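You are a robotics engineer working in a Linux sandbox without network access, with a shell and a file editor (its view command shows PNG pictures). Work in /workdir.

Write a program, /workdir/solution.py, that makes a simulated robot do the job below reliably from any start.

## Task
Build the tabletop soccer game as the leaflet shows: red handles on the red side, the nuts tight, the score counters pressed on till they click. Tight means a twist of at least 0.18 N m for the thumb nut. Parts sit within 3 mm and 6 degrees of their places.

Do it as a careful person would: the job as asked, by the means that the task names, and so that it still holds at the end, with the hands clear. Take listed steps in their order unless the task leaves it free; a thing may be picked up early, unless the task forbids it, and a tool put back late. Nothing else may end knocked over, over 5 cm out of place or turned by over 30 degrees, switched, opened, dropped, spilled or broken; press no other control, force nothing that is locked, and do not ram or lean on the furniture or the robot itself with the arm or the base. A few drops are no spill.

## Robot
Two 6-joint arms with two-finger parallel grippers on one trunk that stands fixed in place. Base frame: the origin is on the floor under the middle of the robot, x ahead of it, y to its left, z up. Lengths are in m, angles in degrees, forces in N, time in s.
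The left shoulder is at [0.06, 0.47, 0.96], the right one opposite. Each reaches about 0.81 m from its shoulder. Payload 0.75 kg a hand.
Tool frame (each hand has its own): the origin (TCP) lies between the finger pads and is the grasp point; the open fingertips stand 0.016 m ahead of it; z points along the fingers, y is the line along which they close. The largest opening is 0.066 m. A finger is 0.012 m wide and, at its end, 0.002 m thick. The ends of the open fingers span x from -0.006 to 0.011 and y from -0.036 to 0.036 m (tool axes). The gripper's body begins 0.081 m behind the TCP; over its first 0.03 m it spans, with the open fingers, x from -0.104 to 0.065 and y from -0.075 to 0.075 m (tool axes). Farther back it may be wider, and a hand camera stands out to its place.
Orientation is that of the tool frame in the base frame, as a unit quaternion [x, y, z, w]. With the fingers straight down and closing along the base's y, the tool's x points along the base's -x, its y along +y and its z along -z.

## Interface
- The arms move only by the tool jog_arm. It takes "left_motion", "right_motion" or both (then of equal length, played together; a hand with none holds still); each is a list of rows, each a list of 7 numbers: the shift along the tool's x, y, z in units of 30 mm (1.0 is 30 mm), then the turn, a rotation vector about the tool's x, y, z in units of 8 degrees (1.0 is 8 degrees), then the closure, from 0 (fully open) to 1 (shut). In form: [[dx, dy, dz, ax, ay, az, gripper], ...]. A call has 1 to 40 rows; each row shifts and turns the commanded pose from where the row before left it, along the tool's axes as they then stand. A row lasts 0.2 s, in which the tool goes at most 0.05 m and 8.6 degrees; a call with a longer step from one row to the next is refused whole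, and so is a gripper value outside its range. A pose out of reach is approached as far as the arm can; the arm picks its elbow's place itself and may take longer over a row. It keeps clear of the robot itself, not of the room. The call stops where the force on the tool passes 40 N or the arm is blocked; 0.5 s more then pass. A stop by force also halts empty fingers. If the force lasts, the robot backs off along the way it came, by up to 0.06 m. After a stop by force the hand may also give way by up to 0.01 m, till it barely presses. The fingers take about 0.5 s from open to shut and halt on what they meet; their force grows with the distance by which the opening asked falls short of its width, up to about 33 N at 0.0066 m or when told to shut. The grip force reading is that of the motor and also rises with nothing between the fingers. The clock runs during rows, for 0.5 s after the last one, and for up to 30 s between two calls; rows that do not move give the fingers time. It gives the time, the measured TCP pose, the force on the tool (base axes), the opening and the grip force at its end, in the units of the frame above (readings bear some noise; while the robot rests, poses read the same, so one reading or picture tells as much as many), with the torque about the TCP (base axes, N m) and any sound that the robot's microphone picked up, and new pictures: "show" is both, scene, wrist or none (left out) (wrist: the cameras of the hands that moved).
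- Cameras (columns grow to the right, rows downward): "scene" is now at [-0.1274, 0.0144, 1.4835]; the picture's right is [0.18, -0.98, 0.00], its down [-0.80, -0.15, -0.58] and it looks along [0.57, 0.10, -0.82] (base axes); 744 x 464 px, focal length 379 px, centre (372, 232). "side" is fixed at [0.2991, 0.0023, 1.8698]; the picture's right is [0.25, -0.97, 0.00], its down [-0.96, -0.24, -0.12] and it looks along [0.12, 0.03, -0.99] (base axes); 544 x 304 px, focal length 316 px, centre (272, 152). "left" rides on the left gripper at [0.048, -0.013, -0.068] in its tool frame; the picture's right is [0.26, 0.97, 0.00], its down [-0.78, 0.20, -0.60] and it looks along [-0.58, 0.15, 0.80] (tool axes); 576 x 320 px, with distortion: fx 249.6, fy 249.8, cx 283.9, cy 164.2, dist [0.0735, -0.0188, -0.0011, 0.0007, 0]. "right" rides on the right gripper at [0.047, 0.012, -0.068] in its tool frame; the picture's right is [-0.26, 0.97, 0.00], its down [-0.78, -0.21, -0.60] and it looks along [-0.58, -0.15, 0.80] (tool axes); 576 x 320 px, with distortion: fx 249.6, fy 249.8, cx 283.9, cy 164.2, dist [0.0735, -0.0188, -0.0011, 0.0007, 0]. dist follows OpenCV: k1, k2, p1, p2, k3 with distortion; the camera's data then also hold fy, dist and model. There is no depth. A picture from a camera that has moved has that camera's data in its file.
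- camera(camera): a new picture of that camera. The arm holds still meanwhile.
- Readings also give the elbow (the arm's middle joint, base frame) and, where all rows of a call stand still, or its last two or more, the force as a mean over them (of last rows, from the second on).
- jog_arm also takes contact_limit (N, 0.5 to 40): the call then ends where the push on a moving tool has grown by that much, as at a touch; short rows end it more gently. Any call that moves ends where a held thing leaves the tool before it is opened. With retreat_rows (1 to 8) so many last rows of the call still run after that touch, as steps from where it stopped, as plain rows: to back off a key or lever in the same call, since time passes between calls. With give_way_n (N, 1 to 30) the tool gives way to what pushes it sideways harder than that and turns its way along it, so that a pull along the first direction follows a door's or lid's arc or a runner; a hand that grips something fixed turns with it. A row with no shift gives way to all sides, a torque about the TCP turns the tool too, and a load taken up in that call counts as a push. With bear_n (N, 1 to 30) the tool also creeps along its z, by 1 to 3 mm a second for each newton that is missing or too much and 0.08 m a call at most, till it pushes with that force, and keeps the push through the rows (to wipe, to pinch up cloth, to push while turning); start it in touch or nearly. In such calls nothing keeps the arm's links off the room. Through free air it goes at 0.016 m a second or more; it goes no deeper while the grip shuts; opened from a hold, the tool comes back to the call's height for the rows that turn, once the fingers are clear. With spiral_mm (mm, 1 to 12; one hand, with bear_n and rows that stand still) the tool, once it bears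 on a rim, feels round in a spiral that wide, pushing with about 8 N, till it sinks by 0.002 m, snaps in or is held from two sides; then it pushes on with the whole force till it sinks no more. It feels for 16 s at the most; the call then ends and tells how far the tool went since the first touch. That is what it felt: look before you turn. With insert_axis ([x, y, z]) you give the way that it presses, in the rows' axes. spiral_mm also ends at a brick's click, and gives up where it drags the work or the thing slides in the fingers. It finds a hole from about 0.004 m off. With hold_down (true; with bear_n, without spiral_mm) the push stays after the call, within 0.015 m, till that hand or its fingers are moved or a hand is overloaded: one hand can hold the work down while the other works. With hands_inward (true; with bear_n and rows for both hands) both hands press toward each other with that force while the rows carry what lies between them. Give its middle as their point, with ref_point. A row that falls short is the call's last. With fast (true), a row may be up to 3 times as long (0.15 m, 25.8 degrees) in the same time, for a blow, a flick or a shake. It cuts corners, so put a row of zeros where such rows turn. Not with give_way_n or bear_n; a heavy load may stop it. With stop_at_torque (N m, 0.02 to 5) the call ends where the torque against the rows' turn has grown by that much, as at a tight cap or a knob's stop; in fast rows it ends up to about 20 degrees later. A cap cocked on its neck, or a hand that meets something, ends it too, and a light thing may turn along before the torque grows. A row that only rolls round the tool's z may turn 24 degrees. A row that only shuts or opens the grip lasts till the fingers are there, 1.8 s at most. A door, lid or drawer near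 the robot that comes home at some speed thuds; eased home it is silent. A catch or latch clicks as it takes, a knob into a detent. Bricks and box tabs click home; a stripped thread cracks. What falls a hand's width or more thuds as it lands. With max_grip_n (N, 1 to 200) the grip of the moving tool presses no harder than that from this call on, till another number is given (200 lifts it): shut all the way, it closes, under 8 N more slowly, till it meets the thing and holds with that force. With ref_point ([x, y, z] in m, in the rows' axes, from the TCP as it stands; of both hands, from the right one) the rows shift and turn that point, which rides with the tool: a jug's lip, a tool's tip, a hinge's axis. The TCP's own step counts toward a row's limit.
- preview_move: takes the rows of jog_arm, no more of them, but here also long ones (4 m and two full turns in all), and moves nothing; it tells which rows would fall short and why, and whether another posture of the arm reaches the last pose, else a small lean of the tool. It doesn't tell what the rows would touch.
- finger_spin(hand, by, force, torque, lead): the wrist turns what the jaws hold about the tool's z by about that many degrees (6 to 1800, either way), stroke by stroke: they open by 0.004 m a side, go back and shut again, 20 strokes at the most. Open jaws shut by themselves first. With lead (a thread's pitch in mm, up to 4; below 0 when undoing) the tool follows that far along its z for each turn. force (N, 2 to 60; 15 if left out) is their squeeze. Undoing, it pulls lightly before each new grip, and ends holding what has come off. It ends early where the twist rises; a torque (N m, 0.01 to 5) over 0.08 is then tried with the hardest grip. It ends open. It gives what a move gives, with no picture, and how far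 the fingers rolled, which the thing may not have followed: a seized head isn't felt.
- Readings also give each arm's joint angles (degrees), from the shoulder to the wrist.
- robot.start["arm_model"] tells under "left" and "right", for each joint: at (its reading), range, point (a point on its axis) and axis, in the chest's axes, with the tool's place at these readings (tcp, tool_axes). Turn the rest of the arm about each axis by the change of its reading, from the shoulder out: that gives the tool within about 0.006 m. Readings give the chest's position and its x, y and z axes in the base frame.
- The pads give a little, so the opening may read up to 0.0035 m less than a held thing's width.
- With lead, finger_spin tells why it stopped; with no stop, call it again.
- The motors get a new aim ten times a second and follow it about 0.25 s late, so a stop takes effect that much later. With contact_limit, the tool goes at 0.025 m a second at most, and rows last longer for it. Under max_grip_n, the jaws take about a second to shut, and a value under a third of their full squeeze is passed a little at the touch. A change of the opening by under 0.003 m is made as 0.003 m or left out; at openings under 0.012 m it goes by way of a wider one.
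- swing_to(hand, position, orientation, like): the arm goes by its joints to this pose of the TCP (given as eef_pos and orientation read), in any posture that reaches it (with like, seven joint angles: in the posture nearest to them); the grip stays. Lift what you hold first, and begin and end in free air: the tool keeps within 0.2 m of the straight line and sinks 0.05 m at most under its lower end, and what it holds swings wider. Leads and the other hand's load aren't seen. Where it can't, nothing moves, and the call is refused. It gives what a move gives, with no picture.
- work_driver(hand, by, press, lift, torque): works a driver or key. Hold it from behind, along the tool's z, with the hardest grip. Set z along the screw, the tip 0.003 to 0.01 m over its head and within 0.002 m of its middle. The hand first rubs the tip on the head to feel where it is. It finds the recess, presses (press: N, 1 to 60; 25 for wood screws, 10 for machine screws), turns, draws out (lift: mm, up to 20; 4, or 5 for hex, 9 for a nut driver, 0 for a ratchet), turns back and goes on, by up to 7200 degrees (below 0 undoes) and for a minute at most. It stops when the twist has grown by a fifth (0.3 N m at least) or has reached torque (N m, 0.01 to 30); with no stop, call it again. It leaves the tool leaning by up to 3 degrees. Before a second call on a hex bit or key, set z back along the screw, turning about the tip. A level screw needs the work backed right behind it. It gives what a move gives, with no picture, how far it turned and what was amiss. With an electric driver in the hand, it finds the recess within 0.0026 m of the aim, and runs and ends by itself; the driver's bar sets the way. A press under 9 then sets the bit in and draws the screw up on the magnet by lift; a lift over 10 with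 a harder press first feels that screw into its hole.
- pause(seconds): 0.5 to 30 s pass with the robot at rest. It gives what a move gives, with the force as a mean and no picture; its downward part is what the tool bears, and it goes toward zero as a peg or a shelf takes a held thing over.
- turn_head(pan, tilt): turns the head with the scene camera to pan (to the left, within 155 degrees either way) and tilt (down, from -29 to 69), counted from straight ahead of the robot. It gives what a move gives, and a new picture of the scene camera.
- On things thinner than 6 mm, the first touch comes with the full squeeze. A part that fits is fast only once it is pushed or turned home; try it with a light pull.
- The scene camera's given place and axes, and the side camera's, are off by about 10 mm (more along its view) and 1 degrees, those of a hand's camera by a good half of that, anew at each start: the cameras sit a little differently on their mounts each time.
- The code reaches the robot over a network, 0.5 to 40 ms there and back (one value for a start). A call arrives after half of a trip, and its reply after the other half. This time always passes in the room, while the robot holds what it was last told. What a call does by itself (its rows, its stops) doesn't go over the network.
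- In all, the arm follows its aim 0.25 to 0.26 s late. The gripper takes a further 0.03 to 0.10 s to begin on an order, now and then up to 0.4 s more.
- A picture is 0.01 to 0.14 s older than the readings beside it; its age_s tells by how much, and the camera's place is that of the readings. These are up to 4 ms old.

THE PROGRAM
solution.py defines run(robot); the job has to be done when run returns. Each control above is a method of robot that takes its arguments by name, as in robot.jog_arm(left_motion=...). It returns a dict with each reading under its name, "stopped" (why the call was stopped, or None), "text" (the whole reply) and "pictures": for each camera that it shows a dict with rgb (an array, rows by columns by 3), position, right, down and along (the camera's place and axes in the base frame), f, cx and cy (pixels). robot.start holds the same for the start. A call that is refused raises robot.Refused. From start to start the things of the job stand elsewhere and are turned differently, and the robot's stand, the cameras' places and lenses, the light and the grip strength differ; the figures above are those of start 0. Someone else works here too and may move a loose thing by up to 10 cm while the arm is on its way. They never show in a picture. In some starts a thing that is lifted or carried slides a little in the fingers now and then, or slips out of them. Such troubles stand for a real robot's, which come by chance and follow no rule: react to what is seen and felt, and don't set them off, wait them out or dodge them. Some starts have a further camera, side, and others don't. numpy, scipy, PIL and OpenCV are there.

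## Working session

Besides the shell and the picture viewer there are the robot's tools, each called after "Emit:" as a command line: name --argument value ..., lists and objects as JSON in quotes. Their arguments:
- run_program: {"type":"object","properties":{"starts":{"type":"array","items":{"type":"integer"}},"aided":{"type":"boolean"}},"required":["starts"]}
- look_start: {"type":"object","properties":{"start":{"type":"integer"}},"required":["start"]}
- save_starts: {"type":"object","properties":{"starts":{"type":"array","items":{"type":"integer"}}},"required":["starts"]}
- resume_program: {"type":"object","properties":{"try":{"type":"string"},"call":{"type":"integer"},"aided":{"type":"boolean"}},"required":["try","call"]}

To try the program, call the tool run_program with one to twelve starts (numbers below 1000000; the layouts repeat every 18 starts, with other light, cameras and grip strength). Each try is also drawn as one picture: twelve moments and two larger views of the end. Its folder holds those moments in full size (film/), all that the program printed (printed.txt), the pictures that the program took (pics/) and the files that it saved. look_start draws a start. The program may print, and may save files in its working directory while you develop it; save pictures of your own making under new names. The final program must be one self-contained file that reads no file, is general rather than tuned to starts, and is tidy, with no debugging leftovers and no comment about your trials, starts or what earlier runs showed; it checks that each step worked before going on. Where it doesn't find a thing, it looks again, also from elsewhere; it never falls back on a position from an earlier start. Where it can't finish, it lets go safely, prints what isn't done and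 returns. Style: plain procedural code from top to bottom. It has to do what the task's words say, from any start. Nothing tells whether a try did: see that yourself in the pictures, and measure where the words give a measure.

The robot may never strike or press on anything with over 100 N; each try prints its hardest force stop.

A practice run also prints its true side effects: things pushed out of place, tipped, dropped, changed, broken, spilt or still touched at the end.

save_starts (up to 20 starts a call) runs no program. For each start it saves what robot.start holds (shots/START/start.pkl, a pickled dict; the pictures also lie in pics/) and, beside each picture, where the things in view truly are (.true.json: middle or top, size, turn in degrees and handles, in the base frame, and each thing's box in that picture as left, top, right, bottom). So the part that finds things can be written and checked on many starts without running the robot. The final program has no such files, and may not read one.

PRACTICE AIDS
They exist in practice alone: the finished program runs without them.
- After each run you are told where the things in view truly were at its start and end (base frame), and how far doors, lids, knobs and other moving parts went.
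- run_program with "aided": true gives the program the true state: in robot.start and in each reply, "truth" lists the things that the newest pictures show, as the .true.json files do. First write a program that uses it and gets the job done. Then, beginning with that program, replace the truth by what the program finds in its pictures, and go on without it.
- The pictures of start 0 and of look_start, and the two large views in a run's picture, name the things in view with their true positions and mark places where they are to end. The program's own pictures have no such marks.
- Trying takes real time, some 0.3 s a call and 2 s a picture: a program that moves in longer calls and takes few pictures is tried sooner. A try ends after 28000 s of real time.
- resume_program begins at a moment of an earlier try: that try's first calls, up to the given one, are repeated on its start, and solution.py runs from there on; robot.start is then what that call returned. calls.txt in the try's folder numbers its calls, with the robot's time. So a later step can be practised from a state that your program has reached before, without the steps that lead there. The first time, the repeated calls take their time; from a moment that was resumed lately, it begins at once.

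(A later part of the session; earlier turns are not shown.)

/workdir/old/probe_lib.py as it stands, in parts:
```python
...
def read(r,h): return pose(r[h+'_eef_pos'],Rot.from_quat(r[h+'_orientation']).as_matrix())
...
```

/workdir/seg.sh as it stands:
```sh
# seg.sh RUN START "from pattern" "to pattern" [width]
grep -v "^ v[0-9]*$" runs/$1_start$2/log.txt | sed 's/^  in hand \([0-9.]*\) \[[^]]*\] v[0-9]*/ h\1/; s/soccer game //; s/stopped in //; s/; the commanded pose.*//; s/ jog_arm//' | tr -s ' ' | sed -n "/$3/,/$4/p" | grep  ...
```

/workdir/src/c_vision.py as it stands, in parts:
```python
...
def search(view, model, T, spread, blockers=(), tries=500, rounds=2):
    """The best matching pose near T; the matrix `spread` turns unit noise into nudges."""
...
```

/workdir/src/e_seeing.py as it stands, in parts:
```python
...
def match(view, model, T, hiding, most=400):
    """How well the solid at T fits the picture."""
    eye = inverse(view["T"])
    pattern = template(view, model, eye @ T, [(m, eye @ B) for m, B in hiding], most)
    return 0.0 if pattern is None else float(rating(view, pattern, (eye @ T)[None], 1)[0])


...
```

```bash
cd /workdir && sh seg.sh 039 1 "checkpoint nut_3" "no grasp" 200 | head -60; echo; echo ======6; sh seg.sh 039 6 "checkpoint nut_4" "isn't to be seen" 200 | head -120
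```

```text
== checkpoint nut_3 call 842 clock 1571.4 cpu 249
look nut 2 1.54 (389.8 -284.4 745.7 yaw 142.3 tilt 1.4)
seating nut 2: across 241.1 above -75.2
plan nut 2 right 0.6 0.0 9 10 w27 (552.8 -106.8 820.0 yaw 30.0 tilt 0.0) True
 hover 1.67 [-0.1 0.5 -0.3 1.8 -1. -0. ]
 down [ 0.8 -0.1 0.5 0.1 -0. 0.3] [-1.8, 0.1, -1.8]
 shut 0.0254 [-0.8, 0.3, -0.3]
 h1.51 box 1.29 [-1.7 -2. -0.4 0.1 -0.1 0.1]
 h1.63 box 1.49 [ 0.7 0.9 -0.1 -0. 0.1 0. ]
 feel 4.1/2 drift [1.2 1. ]
 h1.6 box 1.4 [ 0. -0.3 0.1 -0. -0.1 -0.1]
 try [1.2 3.3] landed [-6.5 8. 0. ] bias [ 5.6 -2. 8.3] [ 0.5 -0.6 -0. ]
 feel -0.8/2 -0.6/2 -0.3/2 drift [0.5 0.3]
 h1.58 box 1.31 [0. 0.1 0.1 0. 0. 0. ]
 try [0. 0.] landed [ 0.8 -0.5 -4.8] bias [ 5.6 -2. 8.3] [-0.2 -0.2 0.2]
 TRUE 875 thumb nut [ 0.54 -0.11 0.84] -73.0 1 moved 121
 stroke 27 borne 0.00 0 -4 -8 -5 -3 -4 -4 -2 -2 | 0.0254 [-0.1 1. -0.4 0.3 0.1 0.4]
 TRUE 886 thumb nut [ 0.5 -0.09 0.76] -75.0 180 moved 95
look nut 2 0.93 (549.2 -114.6 829.7 yaw 87.3 tilt 0.3)
look nut 2 0.84 (549.2 -114.6 829.7 yaw 87.3 tilt 0.3)
 forget nut 2 (549.2 -114.6 829.7 yaw 87.3 tilt 0.3)
 way round nut 2 1.46 1.34 False
look nut 2 1.34 (500.4 -103.6 763.0 yaw -90.2 tilt 90.8)
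 seen box 1.38 (471.1 18.1 739.6 yaw -89.9 tilt 0.5) [ 0. 1. -0.]
 seen nut 2 1.48 (506.6 -93.1 760.9 yaw 142.5 tilt 178.3) [ 7. 3. -10.]
look nut 2 1.48 (506.6 -93.1 760.9 yaw 142.5 tilt 178.3)
seating nut 2: across 48.6 above -87.4
plan nut 2 left inf 13.2 178 0 w27 (389.6 142.7 820.0 yaw -164.8 tilt 0.0) True
 slide [-0.03 0. 0. ] 13.053808128006223
nut 2: no grasp reaches it

======6
== checkpoint nut_4 call 1563 clock 2467.7 cpu 301
look nut 1 1.55 (633.7 -16.7 749.1 yaw -22.5 tilt 1.7)
seating nut 1: across 206.4 above -72.3
plan nut 1 left inf inf 2 0 w27 (452.3 82.0 820.0 yaw -164.9 tilt 0.0) True
 slide [-0.03 -0.02 0. ] 0.9863541603643889
 feel 1.3/4 2.8/3 4.0/5 drift [3.3 1.6]
 seen nut 1 1.62 (634.7 -15.2 748.5 yaw -97.6 tilt 2.8) [27. 16. -1.]
look nut 1 1.62 (634.7 -15.2 748.5 yaw -97.6 tilt 2.8)
 seen nut 1 1.62 (633.2 -16.6 750.7 yaw -97.6 tilt 0.5) [-2. -1. 2.]
look nut 1 1.62 (633.2 -16.6 750.7 yaw -97.6 tilt 0.5)
 seen box 1.28 (373.0 206.4 740.4 yaw -90.0 tilt 0.4) [ 2. -1. 0.]
look box 1.28 (373.0 206.4 740.4 yaw -90.0 tilt 0.4)
seating nut 1: across 203.7 above -68.5
plan nut 1 right 9.9 3.9 51 50 w27 (454.0 152.4 820.0 yaw -135.0 tilt 0.0) False
 hover 1.63 [ 0.4 -0.7 1.3 -0.6 1.2 -0. ]
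 down [-0.4 -0.3 -0.8 0.1 -0. -0.1] [7.4, 7.7, -2.7]
 shut 0.0258 [5.0, 4.9, 0.8]
 h1.47 feel 1.6/2 -0.2/3 -0.5/2 -1.2/3 -1.4/2 -0.3/4 1.1/5 2.5/7 drift [-0.5 -0.9]
 set down 5.3
 TRUE 1613 thumb nut [0.45 0.15 0.83] -168.0 0 moved 20
look nut 1 1.58 (454.2 151.8 820.0 yaw -134.9 tilt 3.6)
 seen box 1.26 (372.4 207.0 740.1 yaw -89.8 tilt 0.7) [-0. 0. 0.]
look box 1.26 (372.4 207.0 740.1 yaw -89.8 tilt 0.7)
seating nut 1: across 69.7 above 0.6
plan nut 1 left 0.0 0.0 1 0 w27 (453.9 82.3 820.0 yaw -164.8 tilt 0.0) True
 hover 1.53 [ 0.5 -0.7 -0.7 -1.8 -0.5 -0. ]
 down [ 1.9 -1.3 3.9 -0.1 -0.4 -0.1] [3.7, -2.3, 0.3]
 shut 0.0253 [2.4, -1.0, 0.3]
 h1.37 box 1.31 [-1.4 1.5 -0.8 0.4 0.1 -0.3]
 h1.37 box 1.22 [ 0.5 -0. 0.1 0.1 0. -0. ]
 feel 2.5/2 3.7/2 4.7/2 drift [ 1.2 -0.7]
 h1.49 box 1.2 [ 0.2 0.4 0.4 0.1 0. -0.1]
 try [-2. 2.9] landed [-2.7 2.2 0. ] bias [0.8 0.6 1.6] [2. 1.5 0. ]
 feel 3.9/-0 4.1/1 drift [ 0.1 -0.7]
 h1.36 box 1.24 [-0.2 -0.4 -0.1 0. -0. 0.1]
 try [0. 0.] landed [-1. 0.1 0. ] bias [1.8 1.3 3.5] [-0.2 -0.1 -0. ]
 feel 4.7/2 drift [ 0.7 -0.7]
 h1.38 box 1.23 [-0.1 0.1 -1.1 0.1 0.3 -0.2]
 try [0.2 0. ] landed [-2.1 -1.3 0. ] bias [3.5 2.5 6.9] [-0.1 -0.2 0.5]
 feel 1.8/1 1.7/1 1.6/1 drift [0. 0.3]
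 h1.38 box 1.18 [ 0. 0.1 -0.1 -0. 0. -0. ]
 try [0. 0.] landed [ 0.3 0.2 -3.2] bias [3.5 2.5 6.9] [ 0.1 -0.7 0.1]
 TRUE 1670 thumb nut [0.45 0.08 0.84] 3.0 2 moved 53
 TRUE 1683 thumb nut [0.45 0.08 0.83] -164.0 0 moved 5
 TRUE 1686 top rail [0.29 0.2 0.81] 90.0 0 moved 4
 TRUE 1692 blue goal [0.37 0.06 0.79] 90.0 0 moved 5
 stroke 80 borne 0.00 -1 -6 1 -1 1 -4 -1 -5 -1 -3 -8 0 -1 2 0 -1 1 2 3 4 4 6 | 0.0253 [-1.3 2.1 -2.3 0.8 0.4 0.2]
 TRUE 1693 box [0.37 0.2 0.79] -90.0 0 moved 4
look nut 1 1.53 (453.4 80.6 824.6 yaw 109.9 tilt 2.0)
 seen box 1.31 (368.8 206.0 738.3 yaw -89.5 tilt 2.4) [-5. -3. 0.]
seating nut 1: across 6.3 above 5.2
plan nut 1 left 0.0 0.0 2 0 w27 (451.0 81.8 820.0 yaw -164.5 tilt 0.0) True
 hover 1.68 [ 1.1 -1. -2.7 -0.7 -2.5 0.1]
 down [ 0. 0.1 2.5 -0.1 0. 0.1] [4.2, -3.8, -0.3]
 shut 0.0258 [3.4, -3.9, 1.1]
 TRUE 1708 box [0.37 0.21 0.79] -91.0 2 moved 6
 TRUE 1708 blue striker rod [0.39 0.24 0.79] 89.0 13 moved 5
 TRUE 1708 red striker rod [0.35 0.17 0.79] -91.0 13 moved 7
 TRUE 1708 blue keeper rod [0.39 0.11 0.79] 89.0 13 moved 9
 TRUE 1708 top rail [0.29 0.21 0.82] 89.0 2 moved 5
 TRUE 1708 blue goal [0.37 0.06 0.8 ] 89.0 2 moved 9
 TRUE 1708 top rail [0.45 0.21 0.82] 89.0 178 moved 7
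 TRUE 1708 thumb nut [0.45 0.33 0.83] 43.0 2 moved 5
 TRUE 1709 box [0.38 0.2 0.78] -88.0 0 moved 4
 TRUE 1709 red keeper rod [0.35 0.3 0.79] -88.0 11 moved 4
 TRUE 1709 red striker rod [0.36 0.17 0.79] -88.0 7 moved 11
 TRUE 1709 blue keeper rod [0.4 0.11 0.79] 93.0 11 moved 6
 TRUE 1709 red goal [0.38 0.35 0.79] -88.0 0 moved 6
 TRUE 1709 top rail [0.3 0.2 0.81] 92.0 0 moved 12
 TRUE 1709 blue goal [0.39 0.06 0.79] 92.0 0 moved 15
 TRUE 1709 top rail [0.46 0.2 0.81] 92.0 180 moved 11
 TRUE 1709 thumb nut [0.46 0.33 0.83] 46.0 0 moved 5
 TRUE 1709 thumb nut [0.3 0.32 0.83] 129.0 0 moved 9
 h1.35 box 1.04 [14. -0.5 -1. 0.4 0.2 2.2]
 TRUE 1712 thumb nut [0.31 0.07 0.83] 122.0 0 moved 20
 h1.28 box 1.29 [-0.8 0.2 -0.1 0.1 -0. -0.1]
 feel 2.8/1 2.5/1 3.0/2 4.4/3 drift [-0.1 0.4]
 h1.38 box 1.16 [ 0.7 -0.1 -0.1 0.1 0. 0. ]
 try [-2.3 2.6] landed [-4.2 0.6 0. ] bias [0.9 0.8 2.4] [ 0.7 0.2 -0.1]
 feel 0.4/0 0.3/0 1.1/3 2.3/5 drift [ 1.3 -1.3]
 h1.49 box 1.19 [-1.6 -0.3 -1.7 0.2 0.2 -0. ]
 try [0. 0.] landed [2.2 4.5 0. ] bias [1.4 1.2 3.7] [ 1.8 -0.7 0. ]
 feel 1.0/2 0.3/2 1.4/1 2.4/1 drift [0.4 0.3]
 h1.61 box 1.18 [-0.4 0.1 -0.3 0.1 0. 0.1]
 try [0. 0.] landed [-1. 0.1 -1.6] bias [1.4 1.2 3.7] [ 1.2 0.1 -0.4]
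 feel 1.5/0 1.6/2 2.6/2 3.6/3 drift [ 1. -0.4]
 h1.57 box 1.28 [ 0.7 -0.1 -0.2 0.1 0. -0.4]
 try [0.2 0. ] landed [-1.2 0.5 -0.5] bias [1.4 1.2 3.7] [ 0.1 -0.2 0.5]
 feel 3.5/3 4.1/6 drift [ 1.1 -0.7]
 h1.53 box 1.23 [ 0.6 0.1 -0.2 0.1 0. -0.3]
 try [0.2 0. ] landed [0.2 0.8 0. ] bias [1.9 1.6 5. ] [-1.1 -0.7 0.3]
 feel 0.6/4 1.7/10 drift [ 1.1 -0.8]
 h1.5 box 1.22 [-0.5 -0.5 -0.2 0.1 0.1 0.5]
 try [ 0. -0.2] landed [ 0.4 -0.6 0. ] bias [2.1 1.8 5.6] [ 0.3 -0.1 -0.6]
 feel 1.9/9 3.0/11 drift [ 0.6 -0.4]
 h1.43 box 1.25 [ 0.3 0.5 0.3 0.6 0.4 -0.5]
 try [0. 0.] landed [-1.9 -0.8 0. ] bias [2.6 2.3 6.9] [1.2 0.1 0.4]
 feel 0.7/8 1.9/6 3.1/6 drift [-0.3 0.2]
 h1.42 box 1.33 [ 0.5 0.3 -0.1 0. 0. -0.2]
 try [0.2 0.2] landed [ 0.4 -1.5 0. ] bias [2.8 2.5 7.6] [ 0.2 -0. -0.1]
 feel 1.1/9 2.7/6 4.2/8 drift [-0.6 0.7]
 h1.44 box 1.36 [-0.3 -0.3 0. -0. 0. 0.2]
 try [0.2 0.2] landed [-1.3 -1.2 -0.4] bias [2.8 2.5 7.6] [ 0.2 0.2 -0.6]
 feel 0.8/8 2.3/12 drift [ 0.6 -0.3]
 h1.41 box 1.32 [-0.2 0.2 0.1 -0. 0. -0.1]
 try [0.2 0.2] landed [ 0.7 1.3 -0.9] bias [2.8 2.5 7.6] [ 1.3 1. -0.3]
 feel 1.1/4 2.4/6 3.6/6 drift [ 0.2 -1.2]
 h1.43 box 1.32 [ 0.3 -0.2 -0. 0. 0. 0.1]
 try [0.2 0. ] landed [ 1.6 0.1 -0.3] bias [2.8 2.5 7.6] [ 0.5 0.1 -0.1]
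 feel 0.4/2 1.4/8 2.9/6 drift [0. 0.]
 h1.46 box 1.33 [ 0.4 -0.2 1.1 -0.3 0. 0.1]
 try [0. 0.2] landed [-0.1 -0.3 -1.6] bias [2.8 2.5 7.6] [-1. -1. 0.4]
 feel -1.6/3 -0.3/5 1.1/5 2.3/6 drift [-0.9 0.4]
 h1.4 box 1.37 [-0.2 0.1 0. -0. 0. -0.1]
 try [0.2 0.2] landed [-0.6 -0.8 -2.1] bias [2.8 2.5 7.6] [-0.2 0.4 0.3]
 TRUE 1833 thumb nut [0.47 0.08 0.84] -83.0 3 moved 17
 stroke 23 borne -0.03 -9 -4 -3 -5 -1 -2 -1 -4 | 0.0253 [ 2.5 -2.1 1.2 -0.1 0.2 0.3]
 TRUE 1842 thumb nut [0.47 0.07 0.84] -169.0 2 moved 6
 TRUE 1843 thumb nut [0.49 0.12 0.75] 31.0 90 moved 82
 [1843] ['heard: thud']
```

```bash
cd /workdir && sh seg.sh 039 8 "checkpoint blue_striker" "zzz" 200 | head -60; echo; echo ======11; sh seg.sh 039 11 "checkpoint blue_counter" "zzz" 200 | head -90
```

```text
== checkpoint blue_striker_rod call 449 clock 1014.5 cpu 224
look rail 1 1.56 (527.9 -401.4 760.0 yaw -3.0 tilt 6.6)
seating rail 1: across 558.7 above -55.6
plan rail 1 right 0.2 0.1 13 15 w20 (463.1 36.5 808.0 yaw -88.7 tilt 0.0) True
 hover 1.57 [-3.9 -0.1 -2.6 1.5 -2.6 0.5]
 down [ 0.7 0.2 0.8 -0.2 -0.2 -0.1] [-1.5, -1.6, -0.5]
 shut 0.0195 [1.2, 0.8, 0.3]
 h1.5 box 0.69 [-1.3 0.4 0.2 0.1 0. 0. ]
rail 1: the box isn't where it was
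 h1.71 feel 2.1/0 3.4/2 drift [1.3 0.5]
 set down 8.8
 TRUE 476 top rail [ 0.6 -0.03 0.75] -120.0 0 moved 341
 seen rail 1 1.39 (606.0 -4.3 733.4 yaw 61.2 tilt 4.2) [ 7. 11. -7.]
look rail 1 1.39 (606.0 -4.3 733.4 yaw 61.2 tilt 4.2)
 seen box 1.54 (381.0 34.2 740.3 yaw 91.1 tilt 0.2) [-1. -1. 0.]
seating rail 1: across 213.6 above -82.1
plan rail 1 right 1.4 1.1 12 15 w20 (461.9 35.8 808.0 yaw -88.9 tilt 0.0) True
 hover 1.61 [ 0.8 2.1 2.1 2. -0.4 -0.2]
 down [-0. -1.8 0.5 -0.1 -0.1 -0.1] [-2.8, -0.6, -0.4]
 shut 0.0187 [-5.9, -4.4, 0.3]
 h1.45 box 0.59 [-0.2 0.2 -0.4 -0.1 -0. 0.2]
rail 1: the box isn't where it was
 h1.58 feel -1.1/1 -2.2/2 -0.8/4 0.6/6 2.0/8 drift [0.5 0.5]
 set down 3.4
 TRUE 510 top rail [ 0.59 -0.04 0.75] -120.0 0 moved 20
 seen rail 1 1.3 (596.4 -19.3 732.6 yaw -119.2 tilt 4.4) [-1. -3. -8.]
look rail 1 1.3 (596.4 -19.3 732.6 yaw -119.2 tilt 4.4)
 seen box 1.54 (381.1 33.8 740.1 yaw 91.2 tilt 0.1) [ 0. -0. 0.]
 forget nut 1 (453.0 -170.2 747.6 yaw 127.6 tilt 1.2)
seating rail 1: across 210.2 above -84.4
plan rail 1 right 0.2 0.1 11 15 w20 (462.1 35.5 808.0 yaw -88.8 tilt 0.0) True
 hover 1.62 [ 0.1 1.9 2.5 3.3 -0.2 -0.1]
 down [-0. 0.7 0.9 0.2 0.1 -0. ] [7.1, 4.5, -0.5]
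 shut 0.0191 [4.7, 2.9, 0.3]
 h1.37 box 0.59 [ 0.1 0.4 0.1 0.1 0. -0.4]
rail 1: the box isn't where it was
 h1.56 feel 0.2/2 1.0/2 -0.9/2 0.3/3 1.5/2 2.7/6 drift [1.3 0.8]
 set down 4.1
 seen rail 1 1.34 (596.1 -20.5 733.7 yaw 61.1 tilt 4.8) [-2. -5. -6.]
look rail 1 1.34 (596.1 -20.5 733.7 yaw 61.1 tilt 4.8)
 seen box 1.55 (380.8 34.0 740.2 yaw 91.1 tilt 0.1) [-0. 0. 0.]
 way round nut 1 1.23 1.17 True
seating rail 1: across 209.8 above -80.9
plan rail 1 right 0.2 0.1 13 15 w20 (461.8 35.6 808.0 yaw -88.9 tilt 0.0) True
 hover 1.67 [ 2.3 5.3 1.3 3.3 1.8 -0.1]
 down [ 0.9 0.6 4. 0.1 -0. 0.1] [-3.3, -1.7, 1.0]
 shut 0.0191 [-0.2, -0.8, 1.1]
 h1.38 box 0.6 [ 0.4 0.1 0.5 0.1 0.1 -0. ]
rail 1: the box isn't where it was
 h1.55 feel 1.7/2 1.1/3 0.9/3 0.8/2 1.7/5 3.1/5 drift [1.1 0.5]
 set down 4.4
 seen rail 1 1.3 (599.5 -17.9 731.6 yaw -119.2 tilt 4.4) [ 2. -2. -8.]
look rail 1 1.3 (599.5 -17.9 731.6 yaw -119.2 tilt 4.4)
 seen box 1.52 (380.7 33.9 740.7 yaw 91.1 tilt 0.3) [ 0. -0. 1.]
 way round nut 1 1.29 1.22 True
seating rail 1: across 212.2 above -86.2
plan rail 1 right 0.2 0.1 16 20 w20 (461.6 35.4 808.0 yaw -88.9 tilt 0.0) True
 hover 1.6 [-0.1 1.6 3.9 4.1 1.1 -0.3]
 down [-0.2 -1.7 -0.7 0. 0. 0. ] [3.7, 3.7, -0.1]
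 shut 0.0187 [3.3, 2.0, -0.7]

======11
== checkpoint blue_counter call 2134 clock 3508.5 cpu 418
look red counter 1.42 (389.0 -167.5 757.4 yaw -69.6 tilt 100.2)
seating red counter: across 370.1 above -81.4
plan red counter left inf inf 100 0 w60 (379.8 189.6 814.0 yaw 88.9 tilt 0.0) True
 slide [0.03 0. 0. ] 2.258322693173941
 feel 1.0/3 0.5/2 1.0/3 0.8/2 1.1/2 0.1/3 -0.3/5 1.1/11 drift [-1.1 -0.5]
 seen red counter 1.29 (389.0 -161.3 749.9 yaw -55.5 tilt 97.4) [-30. 6. -7.]
look red counter 1.29 (389.0 -161.3 749.9 yaw -55.5 tilt 97.4)
 seen red counter 1.36 (388.7 -164.0 756.4 yaw -65.4 tilt 99.4) [-0. -3. 6.]
look red counter 1.36 (388.7 -164.0 756.4 yaw -65.4 tilt 99.4)
 seen box 1.33 (376.7 45.3 739.9 yaw -91.0 tilt 0.2) [-0. -0. -0.]
look box 1.33 (376.7 45.3 739.9 yaw -91.0 tilt 0.2)
seating red counter: across 366.8 above -81.2
plan red counter left inf inf 99 0 w60 (379.1 189.3 814.0 yaw 89.0 tilt 0.0) True
 slide [0.03 0. 0. ] 3.087606373571266
 feel 0.3/2 0.3/2 -0.4/2 -0.3/2 -0.4/3 -0.3/3 -0.3/1 1.0/8 drift [-0.1 0.7]
 TRUE 2174 red score counter [ 0.37 -0.16 0.76] 113.0 97 moved 5
 seen red counter 1.19 (388.2 -159.7 755.6 yaw -59.5 tilt 102.2) [-31. 2. -1.]
look red counter 1.19 (388.2 -159.7 755.6 yaw -59.5 tilt 102.2)
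 seen box 1.3 (377.8 46.6 739.3 yaw -91.4 tilt 0.3) [ 1. 1. -1.]
 seen red counter 1.23 (387.5 -160.7 756.6 yaw -63.5 tilt 98.4) [-1. -1. 2.]
look red counter 1.23 (387.5 -160.7 756.6 yaw -63.5 tilt 98.4)
seating red counter: across 365.9 above -82.7
plan red counter left inf inf 98 0 w60 (380.7 190.6 814.0 yaw 88.7 tilt 0.0) True
 slide [-0.03 0.01 0. ] 20.0
 feel -1.3/3 -2.0/4 -1.0/2 -0.9/3 -1.1/4 -1.2/3 -0.1/7 1.4/12 drift [0.4 0.4]
 TRUE 2195 red score counter [ 0.37 -0.16 0.75] 116.0 97 moved 6
 seen red counter 1.31 (384.5 -156.5 754.5 yaw -63.8 tilt 96.5) [ 23. -11. -2.]
look red counter 1.31 (384.5 -156.5 754.5 yaw -63.8 tilt 96.5)
 seen box 1.35 (377.8 45.6 739.3 yaw -91.3 tilt 0.2) [ 0. -1. -1.]
 seen red counter 1.33 (384.5 -155.7 754.2 yaw -57.8 tilt 97.7) [ 0. 1. -1.]
look red counter 1.33 (384.5 -155.7 754.2 yaw -57.8 tilt 97.7)
seating red counter: across 361.5 above -81.0
plan red counter left inf inf 98 0 w60 (380.3 189.9 814.0 yaw 88.7 tilt 0.0) True
 slide [ 0.02 -0.03 0. ] 0.875309581864973
 feel -0.5/3 -1.4/2 -1.8/3 -1.5/4 -0.3/6 1.1/11 drift [-0.7 -0.4]
 seen red counter 1.35 (385.9 -156.8 757.1 yaw -62.0 tilt 99.2) [-14. 25. 3.]
look red counter 1.35 (385.9 -156.8 757.1 yaw -62.0 tilt 99.2)
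 seen red counter 1.32 (386.0 -156.8 755.7 yaw -64.1 tilt 97.2) [ 0. 0. -1.]
look red counter 1.32 (386.0 -156.8 755.7 yaw -64.1 tilt 97.2)
 seen box 1.29 (377.0 45.3 740.2 yaw -91.0 tilt 0.5) [-0. -1. 0.]
look box 1.29 (377.0 45.3 740.2 yaw -91.0 tilt 0.5)
seating red counter: across 360.8 above -82.1
plan red counter left inf inf 97 0 w60 (379.5 189.3 814.0 yaw 89.0 tilt 0.0) True
 slide [ 0.02 -0.03 0. ] 2.3703323833518466
 feel 0.5/2 -0.2/2 -0.4/2 -0.4/3 -0.5/2 -0.4/4 0.5/4 1.8/8 drift [-0.1 -0.6]
 seen red counter 1.38 (385.9 -155.3 755.8 yaw -74.3 tilt 96.1) [-15. 27. 0.]
look red counter 1.38 (385.9 -155.3 755.8 yaw -74.3 tilt 96.1)
 seen box 1.36 (377.4 46.9 741.1 yaw -91.4 tilt 0.5) [1. 1. 1.]
 seen red counter 1.31 (385.8 -155.4 754.7 yaw -85.0 tilt 93.3) [-0. -0. -0.]
look red counter 1.31 (385.8 -155.4 754.7 yaw -85.0 tilt 93.3)
seating red counter: across 360.9 above -82.4
plan red counter left inf inf 93 0 w60 (380.8 190.6 814.0 yaw 88.6 tilt 0.0) True
 slide [-0.03 0.01 0. ] 20.0
 feel 1.4/2 0.8/4 0.3/3 -0.4/2 -0.9/1 0.3/3 -0.1/8 1.3/9 drift [-0.6 -0. ]
 seen red counter 1.24 (383.8 -156.0 754.1 yaw -65.5 tilt 96.4) [ 24. -16. -1.]
look red counter 1.24 (383.8 -156.0 754.1 yaw -65.5 tilt 96.4)
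 seen red counter 1.23 (383.5 -155.7 754.9 yaw -58.2 tilt 97.6) [-0. 0. 0.]
look red counter 1.23 (383.5 -155.7 754.9 yaw -58.2 tilt 97.6)
 seen box 1.43 (377.2 45.3 739.7 yaw -91.0 tilt 0.5) [ 0. -2. -0.]
look box 1.43 (377.2 45.3 739.7 yaw -91.0 tilt 0.5)
seating red counter: across 360.4 above -82.5
plan red counter left inf inf 98 0 w60 (379.8 189.3 814.0 yaw 89.0 tilt 0.0) True
 slide [-0.03 0.01 0. ] 20.0
 feel 0.3/3 0.6/1 0.4/3 0.6/3 1.0/2 1.3/3 1.7/3 3.0/10 drift [-0.5 -0.9]
 seen red counter 1.14 (380.3 -155.6 757.0 yaw -65.0 tilt 96.9) [ 23. -14. 2.]
look red counter 1.14 (380.3 -155.6 757.0 yaw -65.0 tilt 96.9)
 seen box 1.22 (379.3 46.5 739.3 yaw -91.1 tilt 0.1) [ 2. 1. -1.]
 seen red counter 1.13 (381.1 -155.3 756.5 yaw -59.7 tilt 95.9) [ 1. -0. -0.]
look red counter 1.13 (381.1 -155.3 756.5 yaw -59.7 tilt 95.9)
seating red counter: across 361.0 above -81.9
plan red counter left inf inf 96 0 w60 (380.7 190.3 814.0 yaw 88.7 tilt 0.0) True
 slide [ 0.02 -0.03 0. ] 0.9474758789815718
 feel 0.8/2 -0.2/2 -0.6/2 -0.2/3 -0.1/3 -0.7/4 0.7/10 drift [-1. -0.9]
 seen red counter 1.39 (383.1 -153.0 751.4 yaw -62.1 tilt 95.6) [-13. 28. -5.]
look red counter 1.39 (383.1 -153.0 751.4 yaw -62.1 tilt 95.6)
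 seen box 1.2 (377.7 46.4 739.8 yaw -91.2 tilt 0.4) [ 0. -0. -0.]
 seen red counter 1.27 (383.0 -154.2 753.1 yaw -57.2 tilt 96.7) [-0. -1. 1.]
look red counter 1.27 (383.0 -154.2 753.1 yaw -57.2 tilt 96.7)
 seen board 1.28 (495.4 -289.8 740.1 yaw 91.6 tilt 0.0) [8. 1. 0.]
seating red counter: across 360.5 above -83.0
plan red counter left inf inf 97 0 w60 (380.7 190.3 814.0 yaw 88.8 tilt 0.0) True
 slide [-0.03 0.01 0. ] 20.0
 feel 0.4/3 -0.1/2 -1.1/1 -0.6/2 0.7/7 2.2/12 drift [-1.1 -1.1]
 seen red counter 1.12 (382.0 -154.7 754.2 yaw -59.4 tilt 95.9) [ 25. -15. 1.]
look red counter 1.12 (382.0 -154.7 754.2 yaw -59.4 tilt 95.9)
 seen box 1.31 (377.9 46.6 738.7 yaw -91.5 tilt 0.6) [-0. 0. -1.]
 seen red counter 1.2 (381.5 -154.6 755.7 yaw -60.6 tilt 95.0) [-0. 0. 2.]
look red counter 1.2 (381.5 -154.6 755.7 yaw -60.6 tilt 95.0)
 seen board 1.39 (487.3 -289.6 739.8 yaw 91.4 tilt 0.1) [-8. 0. -0.]
```

```bash
cd /workdir && cat > st_enter.py <<'E'
import re,sys,glob
kind=sys.argv[2]
for f in sorted(glob.glob('runs/%s_start*/log.txt'%sys.argv[1])):
    L=open(f).read().split('\n'); cur=None; out=[]
    for l in L:
        m=re.match(r'plan (.*?) (left|right) \S+ \S+ (\d+) (\d+) w\d+ \((\S+) (\S+).* True',l)
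        if l.startswith('plan'):
            cur=None
            if m and kind in m.group(1): cur=['%s %s %s t%s (%d,%d)'%(f.split('start')[1][:-8],m.group(1)[:6],m.group(2)[0],m.group(4),float(m.group(5)),float(m.group(6)))]; out.append(cur)
        if cur is None: continue
        if 'feel' in l: fe=re.findall(r'(\S+/\S+)',l)
        m=re.search(r'landed \[(.*?)\] bias \[(.*?)\]',l)
        if m:
            a=[float(x) for x in m.group(1).split()]; b=[float(x) for x in m.group(2).split()]
            cur.append('[%.1f %.1f z%.1f %s]'%(a[0]+b[0],a[1]+b[1],a[2]+b[2],fe[-1]))
        if l.startswith('seating'): cur.append('-> '+l.split(':')[1].replace(' across','').replace('above ','')); cur=None
    for c in out: print(' '.join(c[:8]+(['...%d'%len(c)]+c[-2:] if len(c)>8 else [])))
E
python st_enter.py 039 nut; python st_enter.py 039 counter
```

```text
0 nut 1 r t0 (366,-17) [-3.7 -1.6 z3.9 4.0/9] [-0.7 -0.4 z0.6 1.2/5] ->  1.1 7.7
0 nut 2 r t10 (521,-65) [7.0 -9.1 z29.0 14.6/-1] [-30.0 5.2 z19.8 -5.5/2] ->  33.8 -69.1
0 nut 2 r t20 (524,-64) [3.2 -4.1 z0.3 2.0/10] [-0.3 -0.3 z-3.0 3.4/8] ->  0.5 6.7
0 nut 4 l t0 (436,217) [-2.4 3.8 z1.0 2.2/14] [0.2 0.7 z-2.1 1.5/6] ->  0.3 5.9
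0 nut 3 l t10 (588,167) [-3.4 -3.8 z0.7 2.2/9] [-0.3 0.2 z-2.6 1.2/2] ->  2.0 3.1
1 nut 3 r t0 (390,-106) [3.6 1.9 z0.7 2.8/7] [0.1 0.3 z-2.8 1.3/6] ->  2.7 2.3
1 nut 2 r t10 (552,-106) [-0.9 6.0 z8.3 4.1/2] [6.4 -2.5 z3.5 -0.3/2] ->  48.6 -87.4
1 nut 2 l t0 (389,142) ->  48.7 -87.5
1 nut 2 l t0 (391,143) ->  49.3 -87.6
1 nut 2 l t0 (391,142) ->  48.5 -87.5
1 nut 2 l t0 (390,143) ->  48.0 -86.7
1 nut 2 l t0 (391,143) ->  49.4 -86.0
1 nut 2 l t0 (390,143) ->  50.3 -83.6
1 nut 2 l t0 (389,142) ->  50.1 -86.0
1 nut 2 l t0 (389,143) ->  50.8 -82.8
1 nut 2 l t0 (389,142)
11 nut 3 r t5 (298,-76) [2.1 2.8 z0.3 3.5/9] [0.3 -0.1 z-2.6 1.5/10] ->  2.2 5.6
11 nut 2 r t0 (459,-79) [-1.4 3.6 z-0.9 2.3/12] [-0.1 0.1 z-4.1 1.0/11] ->  0.8 5.9
11 nut 4 l t5 (301,172) [6.7 1.7 z-0.3 2.4/10] [-0.3 -0.6 z-2.7 1.5/16] ->  1.3 6.8
11 nut 1 l t5 (462,167) [0.8 -3.0 z0.4 3.1/10] [0.1 0.2 z-0.3 2.8/10] [-0.4 -0.1 z-3.0 1.1/9] ->  1.1 7.9
12 nut 1 r t0 (446,-92) [0.7 0.1 z-4.4 2.6/9] [1.4 0.1 z-1.7 3.7/9] [0.6 0.0 z-4.1 1.6/10] ->  0.9 5.6
12 nut 3 r t0 (282,-89) [0.8 -4.6 z0.3 3.3/11] [0.2 -0.3 z0.0 2.5/6] [-0.3 -0.5 z-2.3 1.5/6] ->  1.0 5.1
12 nut 2 l t0 (452,156) [-0.4 4.0 z0.9 2.7/14] [0.6 -0.7 z0.1 3.1/10] [-1.1 -1.4 z0.5 2.6/10] [0.8 0.2 z-2.6 0.7/13] ->  1.1 7.7
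12 nut 4 l t0 (289,163) [-3.1 1.7 z1.6 1.7/12] [-0.5 0.2 z0.9 2.6/14] [0.3 0.3 z-1.1 1.2/9] ->  1.5 8.1
13 nut 1 r t0 (336,-56) [2.0 2.0 z1.2 2.7/10] [0.4 0.0 z-1.7 1.4/7] ->  0.9 6.0
13 nut 2 r t10 (498,-58) [0.1 4.1 z0.0 1.8/13] [-2.3 2.0 z-0.1 3.6/14] [-3.4 6.6 z-0.2 2.4/10] [-0.5 -2.1 z-0.0 1.6/11] [0.1 0.0 z-3.3 1.1/12] ->  0.2 5.6
13 nut 4 l t10 (342,191) ->  152.2 -0.8
13 nut 4 l t15 (343,191) [3.1 -1.8 z0.5 4.3/2] [2.2 2.1 z0.8 4.4/6] [0.0 -0.3 z-2.6 0.7/15] ->  1.3 7.7
13 nut 3 l t5 (504,186) [1.5 -1.9 z0.3 3.5/6] [-0.2 -0.1 z-3.1 1.3/4] ->  0.8 6.4
15 nut 2 r t0 (287,-106) [2.1 3.1 z-0.1 2.8/13] [-0.0 0.0 z-3.2 1.4/12] ->  1.1 6.0
15 nut 1 r t0 (452,-108) [-1.3 3.9 z0.2 2.9/8] [-2.2 0.9 z-0.1 1.7/10] [2.4 -0.6 z-0.3 2.4/13] [0.1 0.0 z-0.7 3.2/7] [0.1 -0.2 z-3.2 0.7/6] ->  1.1 7.0
15 nut 4 r t20 (292,143) [-0.2 4.2 z-0.1 3.4/4] [-3.0 1.0 z0.1 2.8/9] [-3.0 7.0 z0.5 4.3/1] [-0.8 -0.1 z-0.3 3.6/7] [0.5 -0.6 z-1.8 2.1/2] ->  0.8 6.8
15 nut 3 l t0 (447,139) [0.1 -4.0 z-0.2 1.9/11] [-0.6 -0.1 z-2.4 2.3/8] ->  0.5 7.3
16 nut 2 r t0 (264,-77) [3.2 1.7 z0.7 2.1/10] [-2.8 -0.5 z0.6 2.9/11] [0.1 -0.1 z-2.8 1.1/10] ->  0.8 5.9
16 nut 1 r t0 (427,-82) [0.8 1.8 z-1.0 2.5/9] [0.0 -0.2 z-4.3 2.1/2] ->  0.6 7.0
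16 nut 4 l t0 (267,169) [1.1 -1.4 z0.0 2.9/13] [-0.5 0.0 z-2.4 1.3/13] ->  0.7 5.7
16 nut 3 l t0 (427,167) [2.3 -2.5 z0.4 2.0/11] [-0.6 0.3 z-2.7 1.2/12] ->  0.4 6.8
17 nut 1 r t15 (353,0) ->  123.0 -67.0
17 nut 1 r t15 (353,0) [-0.1 2.6 z-0.1 1.8/10] [-0.3 0.4 z-3.4 1.2/9] ->  1.1 6.2
17 nut 4 r t25 (508,-42) [-2.2 3.0 z0.3 3.5/6] [-1.2 -0.7 z0.2 4.3/6] [0.2 1.3 z-0.2 3.7/3] [-0.2 0.2 z-0.1 3.7/4] [0.2 -0.1 z-0.4 3.9/4] [0.2 0.4 z-1.8 2.6/2] ->  0.6 6.4
17 nut 2 l t0 (420,240) [2.8 -2.3 z3.0 3.1/14] [-0.7 -0.4 z-0.6 1.5/12] ->  1.7 4.0
17 nut 3 l t5 (571,182) [4.1 2.1 z0.8 1.9/13] [0.1 0.4 z-0.5 2.2/13] [0.2 -0.6 z-2.4 1.5/8] ->  0.7 5.9
2 nut 1 r t0 (291,-35) [0.4 2.7 z3.6 1.8/12] [2.2 -2.2 z4.0 2.9/10] [2.3 -1.3 z4.2 3.0/11] [0.5 -0.8 z1.7 1.6/8] ->  2.5 6.7
2 nut 2 r t0 (453,-63) [-2.3 3.9 z1.8 3.5/12] [3.9 -1.2 z2.0 3.1/7] [-0.5 1.5 z1.6 1.5/10] [-1.4 0.5 z0.1 2.4/9] ->  1.4 7.6
2 nut 3 l t0 (336,207) [2.9 -3.8 z0.5 2.6/9] [0.2 0.4 z-0.3 2.4/11] [-1.9 -0.1 z0.4 2.7/13] [0.1 0.0 z-2.6 1.2/14] ->  1.5 5.7
2 nut 4 l t0 (493,177) [1.5 -2.7 z0.0 3.2/8] [-0.4 -0.3 z-3.0 1.4/8] ->  0.7 6.8
6 nut 2 r t10 (291,85) [0.1 3.7 z0.1 2.3/14] [-1.8 1.3 z0.2 3.8/8] [0.5 0.0 z-3.0 1.0/6] ->  0.4 6.5
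6 nut 3 l t5 (292,332) [2.4 -2.9 z-0.2 3.0/17] [-0.2 -0.2 z-2.9 1.3/12] ->  2.0 5.1
6 nut 4 l t0 (454,331) [1.6 -1.8 z0.0 2.5/9] [1.4 0.9 z-0.1 3.1/7] [-0.3 -0.1 z-3.5 0.8/7] ->  1.1 3.9
6 nut 1 l t0 (452,82) ->  203.7 -68.5
6 nut 1 l t0 (453,82) [-1.9 2.8 z1.6 4.7/2] [0.8 1.4 z3.5 4.1/1] [1.4 1.2 z6.9 4.7/2] [3.8 2.7 z3.7 1.6/1] ->  6.3 5.2
6 nut 1 l t0 (451,81) [-3.3 1.4 z2.4 4.4/3] [3.6 5.7 z3.7 2.3/5] [0.4 1.3 z2.1 2.4/1] [0.2 1.7 z3.2 3.6/3] [2.1 2.4 z5.0 4.1/6] [2.5 1.2 z5.6 1.7/10] [0.7 1.5 z6.9 3.0/11] ...15 [2.2 1.7 z5.5 2.3/6] ->  270.3 -70.4
9 nut 1 r t5 (331,14) [5.4 2.0 z0.1 3.3/5] [-2.5 0.7 z1.5 3.5/3] [2.1 -1.8 z0.8 3.4/8] [2.3 -1.4 z1.0 3.4/6] [0.4 -0.4 z-1.7 0.8/5] ->  1.5 4.8
9 nut 4 r t20 (493,14) [3.4 2.5 z1.4 3.8/10] [-0.9 0.4 z1.3 4.4/5] [1.3 -0.6 z-1.9 0.9/7] ->  1.0 7.2
9 nut 3 l t5 (334,259) ->  178.1 0.1
9 nut 3 l t0 (335,260) [2.8 -3.7 z1.7 2.9/13] [0.4 -1.9 z1.8 2.9/10] [-0.7 -0.7 z-0.5 1.9/11] ->  1.9 7.4
9 nut 2 l t5 (496,252) [1.4 -4.5 z-0.3 2.1/8] [-1.5 1.7 z-0.3 3.0/7] [0.1 0.2 z-3.8 2.2/11] ->  1.5 6.9
0 red co r t0 (431,-43) [3.5 -0.5 z-0.7 2.6/12] [0.2 -0.5 z-5.9 0.2/2] ->  1.2 -0.6
0 blue c l t0 (512,232) [0.1 -1.4 z-6.2 1.3/3] [-0.1 -1.4 z-6.6 3.1/10] [0.0 -0.9 z-6.6 3.2/5] [0.1 -1.5 z-6.7 3.4/6] [0.0 -1.5 z-6.6 3.3/7] [0.1 -1.5 z-6.9 4.0/11] [0.0 -1.5 z-6.6 2.7/7] ...22 [0.5 -1.7 z-6.6 2.9/14] ->  125.9 5.5
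0 blue c l t0 (549,221) [-3.5 -2.7 z0.1 2.6/7] [-0.3 -0.1 z-2.6 2.0/3] ->  1.5 -0.7
11 blue c r t20 (373,-97) [2.0 0.4 z2.9 4.7/8] [-0.4 0.0 z-2.2 -0.5/2] ->  0.9 -1.5
11 red co l t0 (379,189) ->  366.8 -81.2
11 red co l t0 (379,189) ->  365.9 -82.7
11 red co l t0 (380,190) ->  361.5 -81.0
11 red co l t0 (380,189) ->  360.8 -82.1
11 red co l t0 (379,189) ->  360.9 -82.4
11 red co l t0 (380,190) ->  360.4 -82.5
11 red co l t0 (379,189) ->  361.0 -81.9
11 red co l t0 (380,190) ->  360.5 -83.0
11 red co l t0 (380,190) ->  360.8 -82.3
11 red co l t0 (381,190) ->  360.5 -82.6
11 red co l t0 (381,190) ->  360.7 -78.6
11 red co l t0 (381,190) ->  359.9 -81.6
11 red co l t0 (381,189) ->  359.5 -80.9
11 red co l t0 (381,190)
12 blue c l t10 (372,179) [-3.3 -0.2 z0.9 3.2/8] [0.0 0.4 z-3.7 1.0/3] ->  1.1 -1.5
12 red co r t0 (362,-108) [1.9 1.4 z-0.7 1.5/11] [-0.6 0.6 z-6.4 -0.8/2] ->  1.6 3.5
12 red co r t0 (361,-106) [-0.1 0.1 z-7.6 0.7/5] [-0.1 0.3 z-8.2 2.4/11] [-0.1 0.4 z-8.2 2.9/8] [-0.1 0.5 z-8.1 4.0/6] [-0.1 0.6 z-8.0 2.9/10] [-0.2 0.5 z-7.7 3.2/10] [-0.2 0.6 z-7.6 2.3/12] ...22 [-0.4 -0.2 z-7.3 3.3/9] ->  83.9 -82.7
12 red co r t0 (320,-175) [-0.6 2.0 z13.8 3.6/38] [-0.2 6.8 z14.4 3.2/23] [1.4 8.5 z14.1 2.1/19] [-0.3 7.0 z14.0 2.1/17] [1.1 9.2 z14.4 2.9/13] [1.1 8.3 z14.4 3.2/9] [1.3 8.4 z14.4 2.2/11] ...22 [1.0 9.6 z14.0 2.3/13] ->  83.4 -68.5
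12 red co r t0 (321,-174) [4.2 -1.1 z6.4 3.8/10] [-1.2 -3.0 z6.6 2.6/8] [-0.4 -4.7 z6.6 3.5/10] [-0.6 -4.0 z6.9 3.4/8] [0.3 -3.9 z6.7 3.2/8]
13 blue c r t0 (413,-79) [-4.1 0.0 z-0.8 4.1/8] [0.3 -0.2 z-4.7 1.6/2] ->  0.8 -0.5
13 red co l t30 (422,209) [-1.9 3.1 z3.8 2.5/8] [0.9 -0.1 z0.5 1.6/3] ->  0.9 0.3
15 blue c r t10 (373,-132) [4.0 -2.9 z-0.9 2.3/7] [-0.1 0.9 z-5.7 0.1/3] ->  1.1 -0.3
15 red co l t10 (364,157) [-3.2 -0.3 z0.1 2.3/9] [-1.0 -0.5 z-4.6 0.7/2] ->  0.6 1.6
16 blue c r t10 (345,-100) [0.4 1.2 z3.3 2.8/7] [1.4 -1.8 z2.0 2.3/10] [0.6 -1.4 z-2.3 -0.2/2] ->  1.0 -1.3
16 red co l t0 (348,187) ->  173.0 5.2
16 red co l t0 (345,188) [1.7 -0.6 z-0.9 3.2/11] [-0.6 0.1 z-6.8 -0.6/3] ->  2.4 -1.5
17 blue c r t0 (399,-39) [-3.6 0.1 z-0.2 2.0/9] [-0.0 0.3 z-4.8 0.8/3] ->  1.1 -1.3
17 red co l t0 (495,233) ->  174.9 7.0
17 red co l t0 (491,234) [3.0 1.9 z0.4 2.6/10] [0.6 0.2 z-3.6 0.7/3] ->  1.5 -1.7
2 blue c r t20 (363,-70) ->  127.1 4.8
2 blue c r t20 (366,-70) [3.4 -3.4 z-0.3 3.0/10] [0.7 1.0 z-5.8 -1.2/2] ->  1.2 0.4
2 red co l t20 (415,212) [-1.7 1.9 z-0.3 2.9/6] [1.7 2.8 z-0.3 3.1/8] [0.5 -1.0 z0.7 3.9/4] [0.0 1.4 z-1.2 2.9/7] [0.2 -1.1 z-2.4 2.0/3] ->  1.1 1.5
9 blue c r t10 (402,-10) [3.3 -0.2 z-0.9 2.7/8] [-0.3 0.7 z-6.8 -1.2/8] ->  2.5 1.1
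9 red co l t10 (415,279) [7.4 6.2 z0.6 2.0/10] [-1.7 -1.6 z-0.2 1.6/12] [-0.8 -3.5 z0.3 2.0/13] [-0.6 -0.4 z-5.0 0.3/3] ->  0.8 -1.1
```

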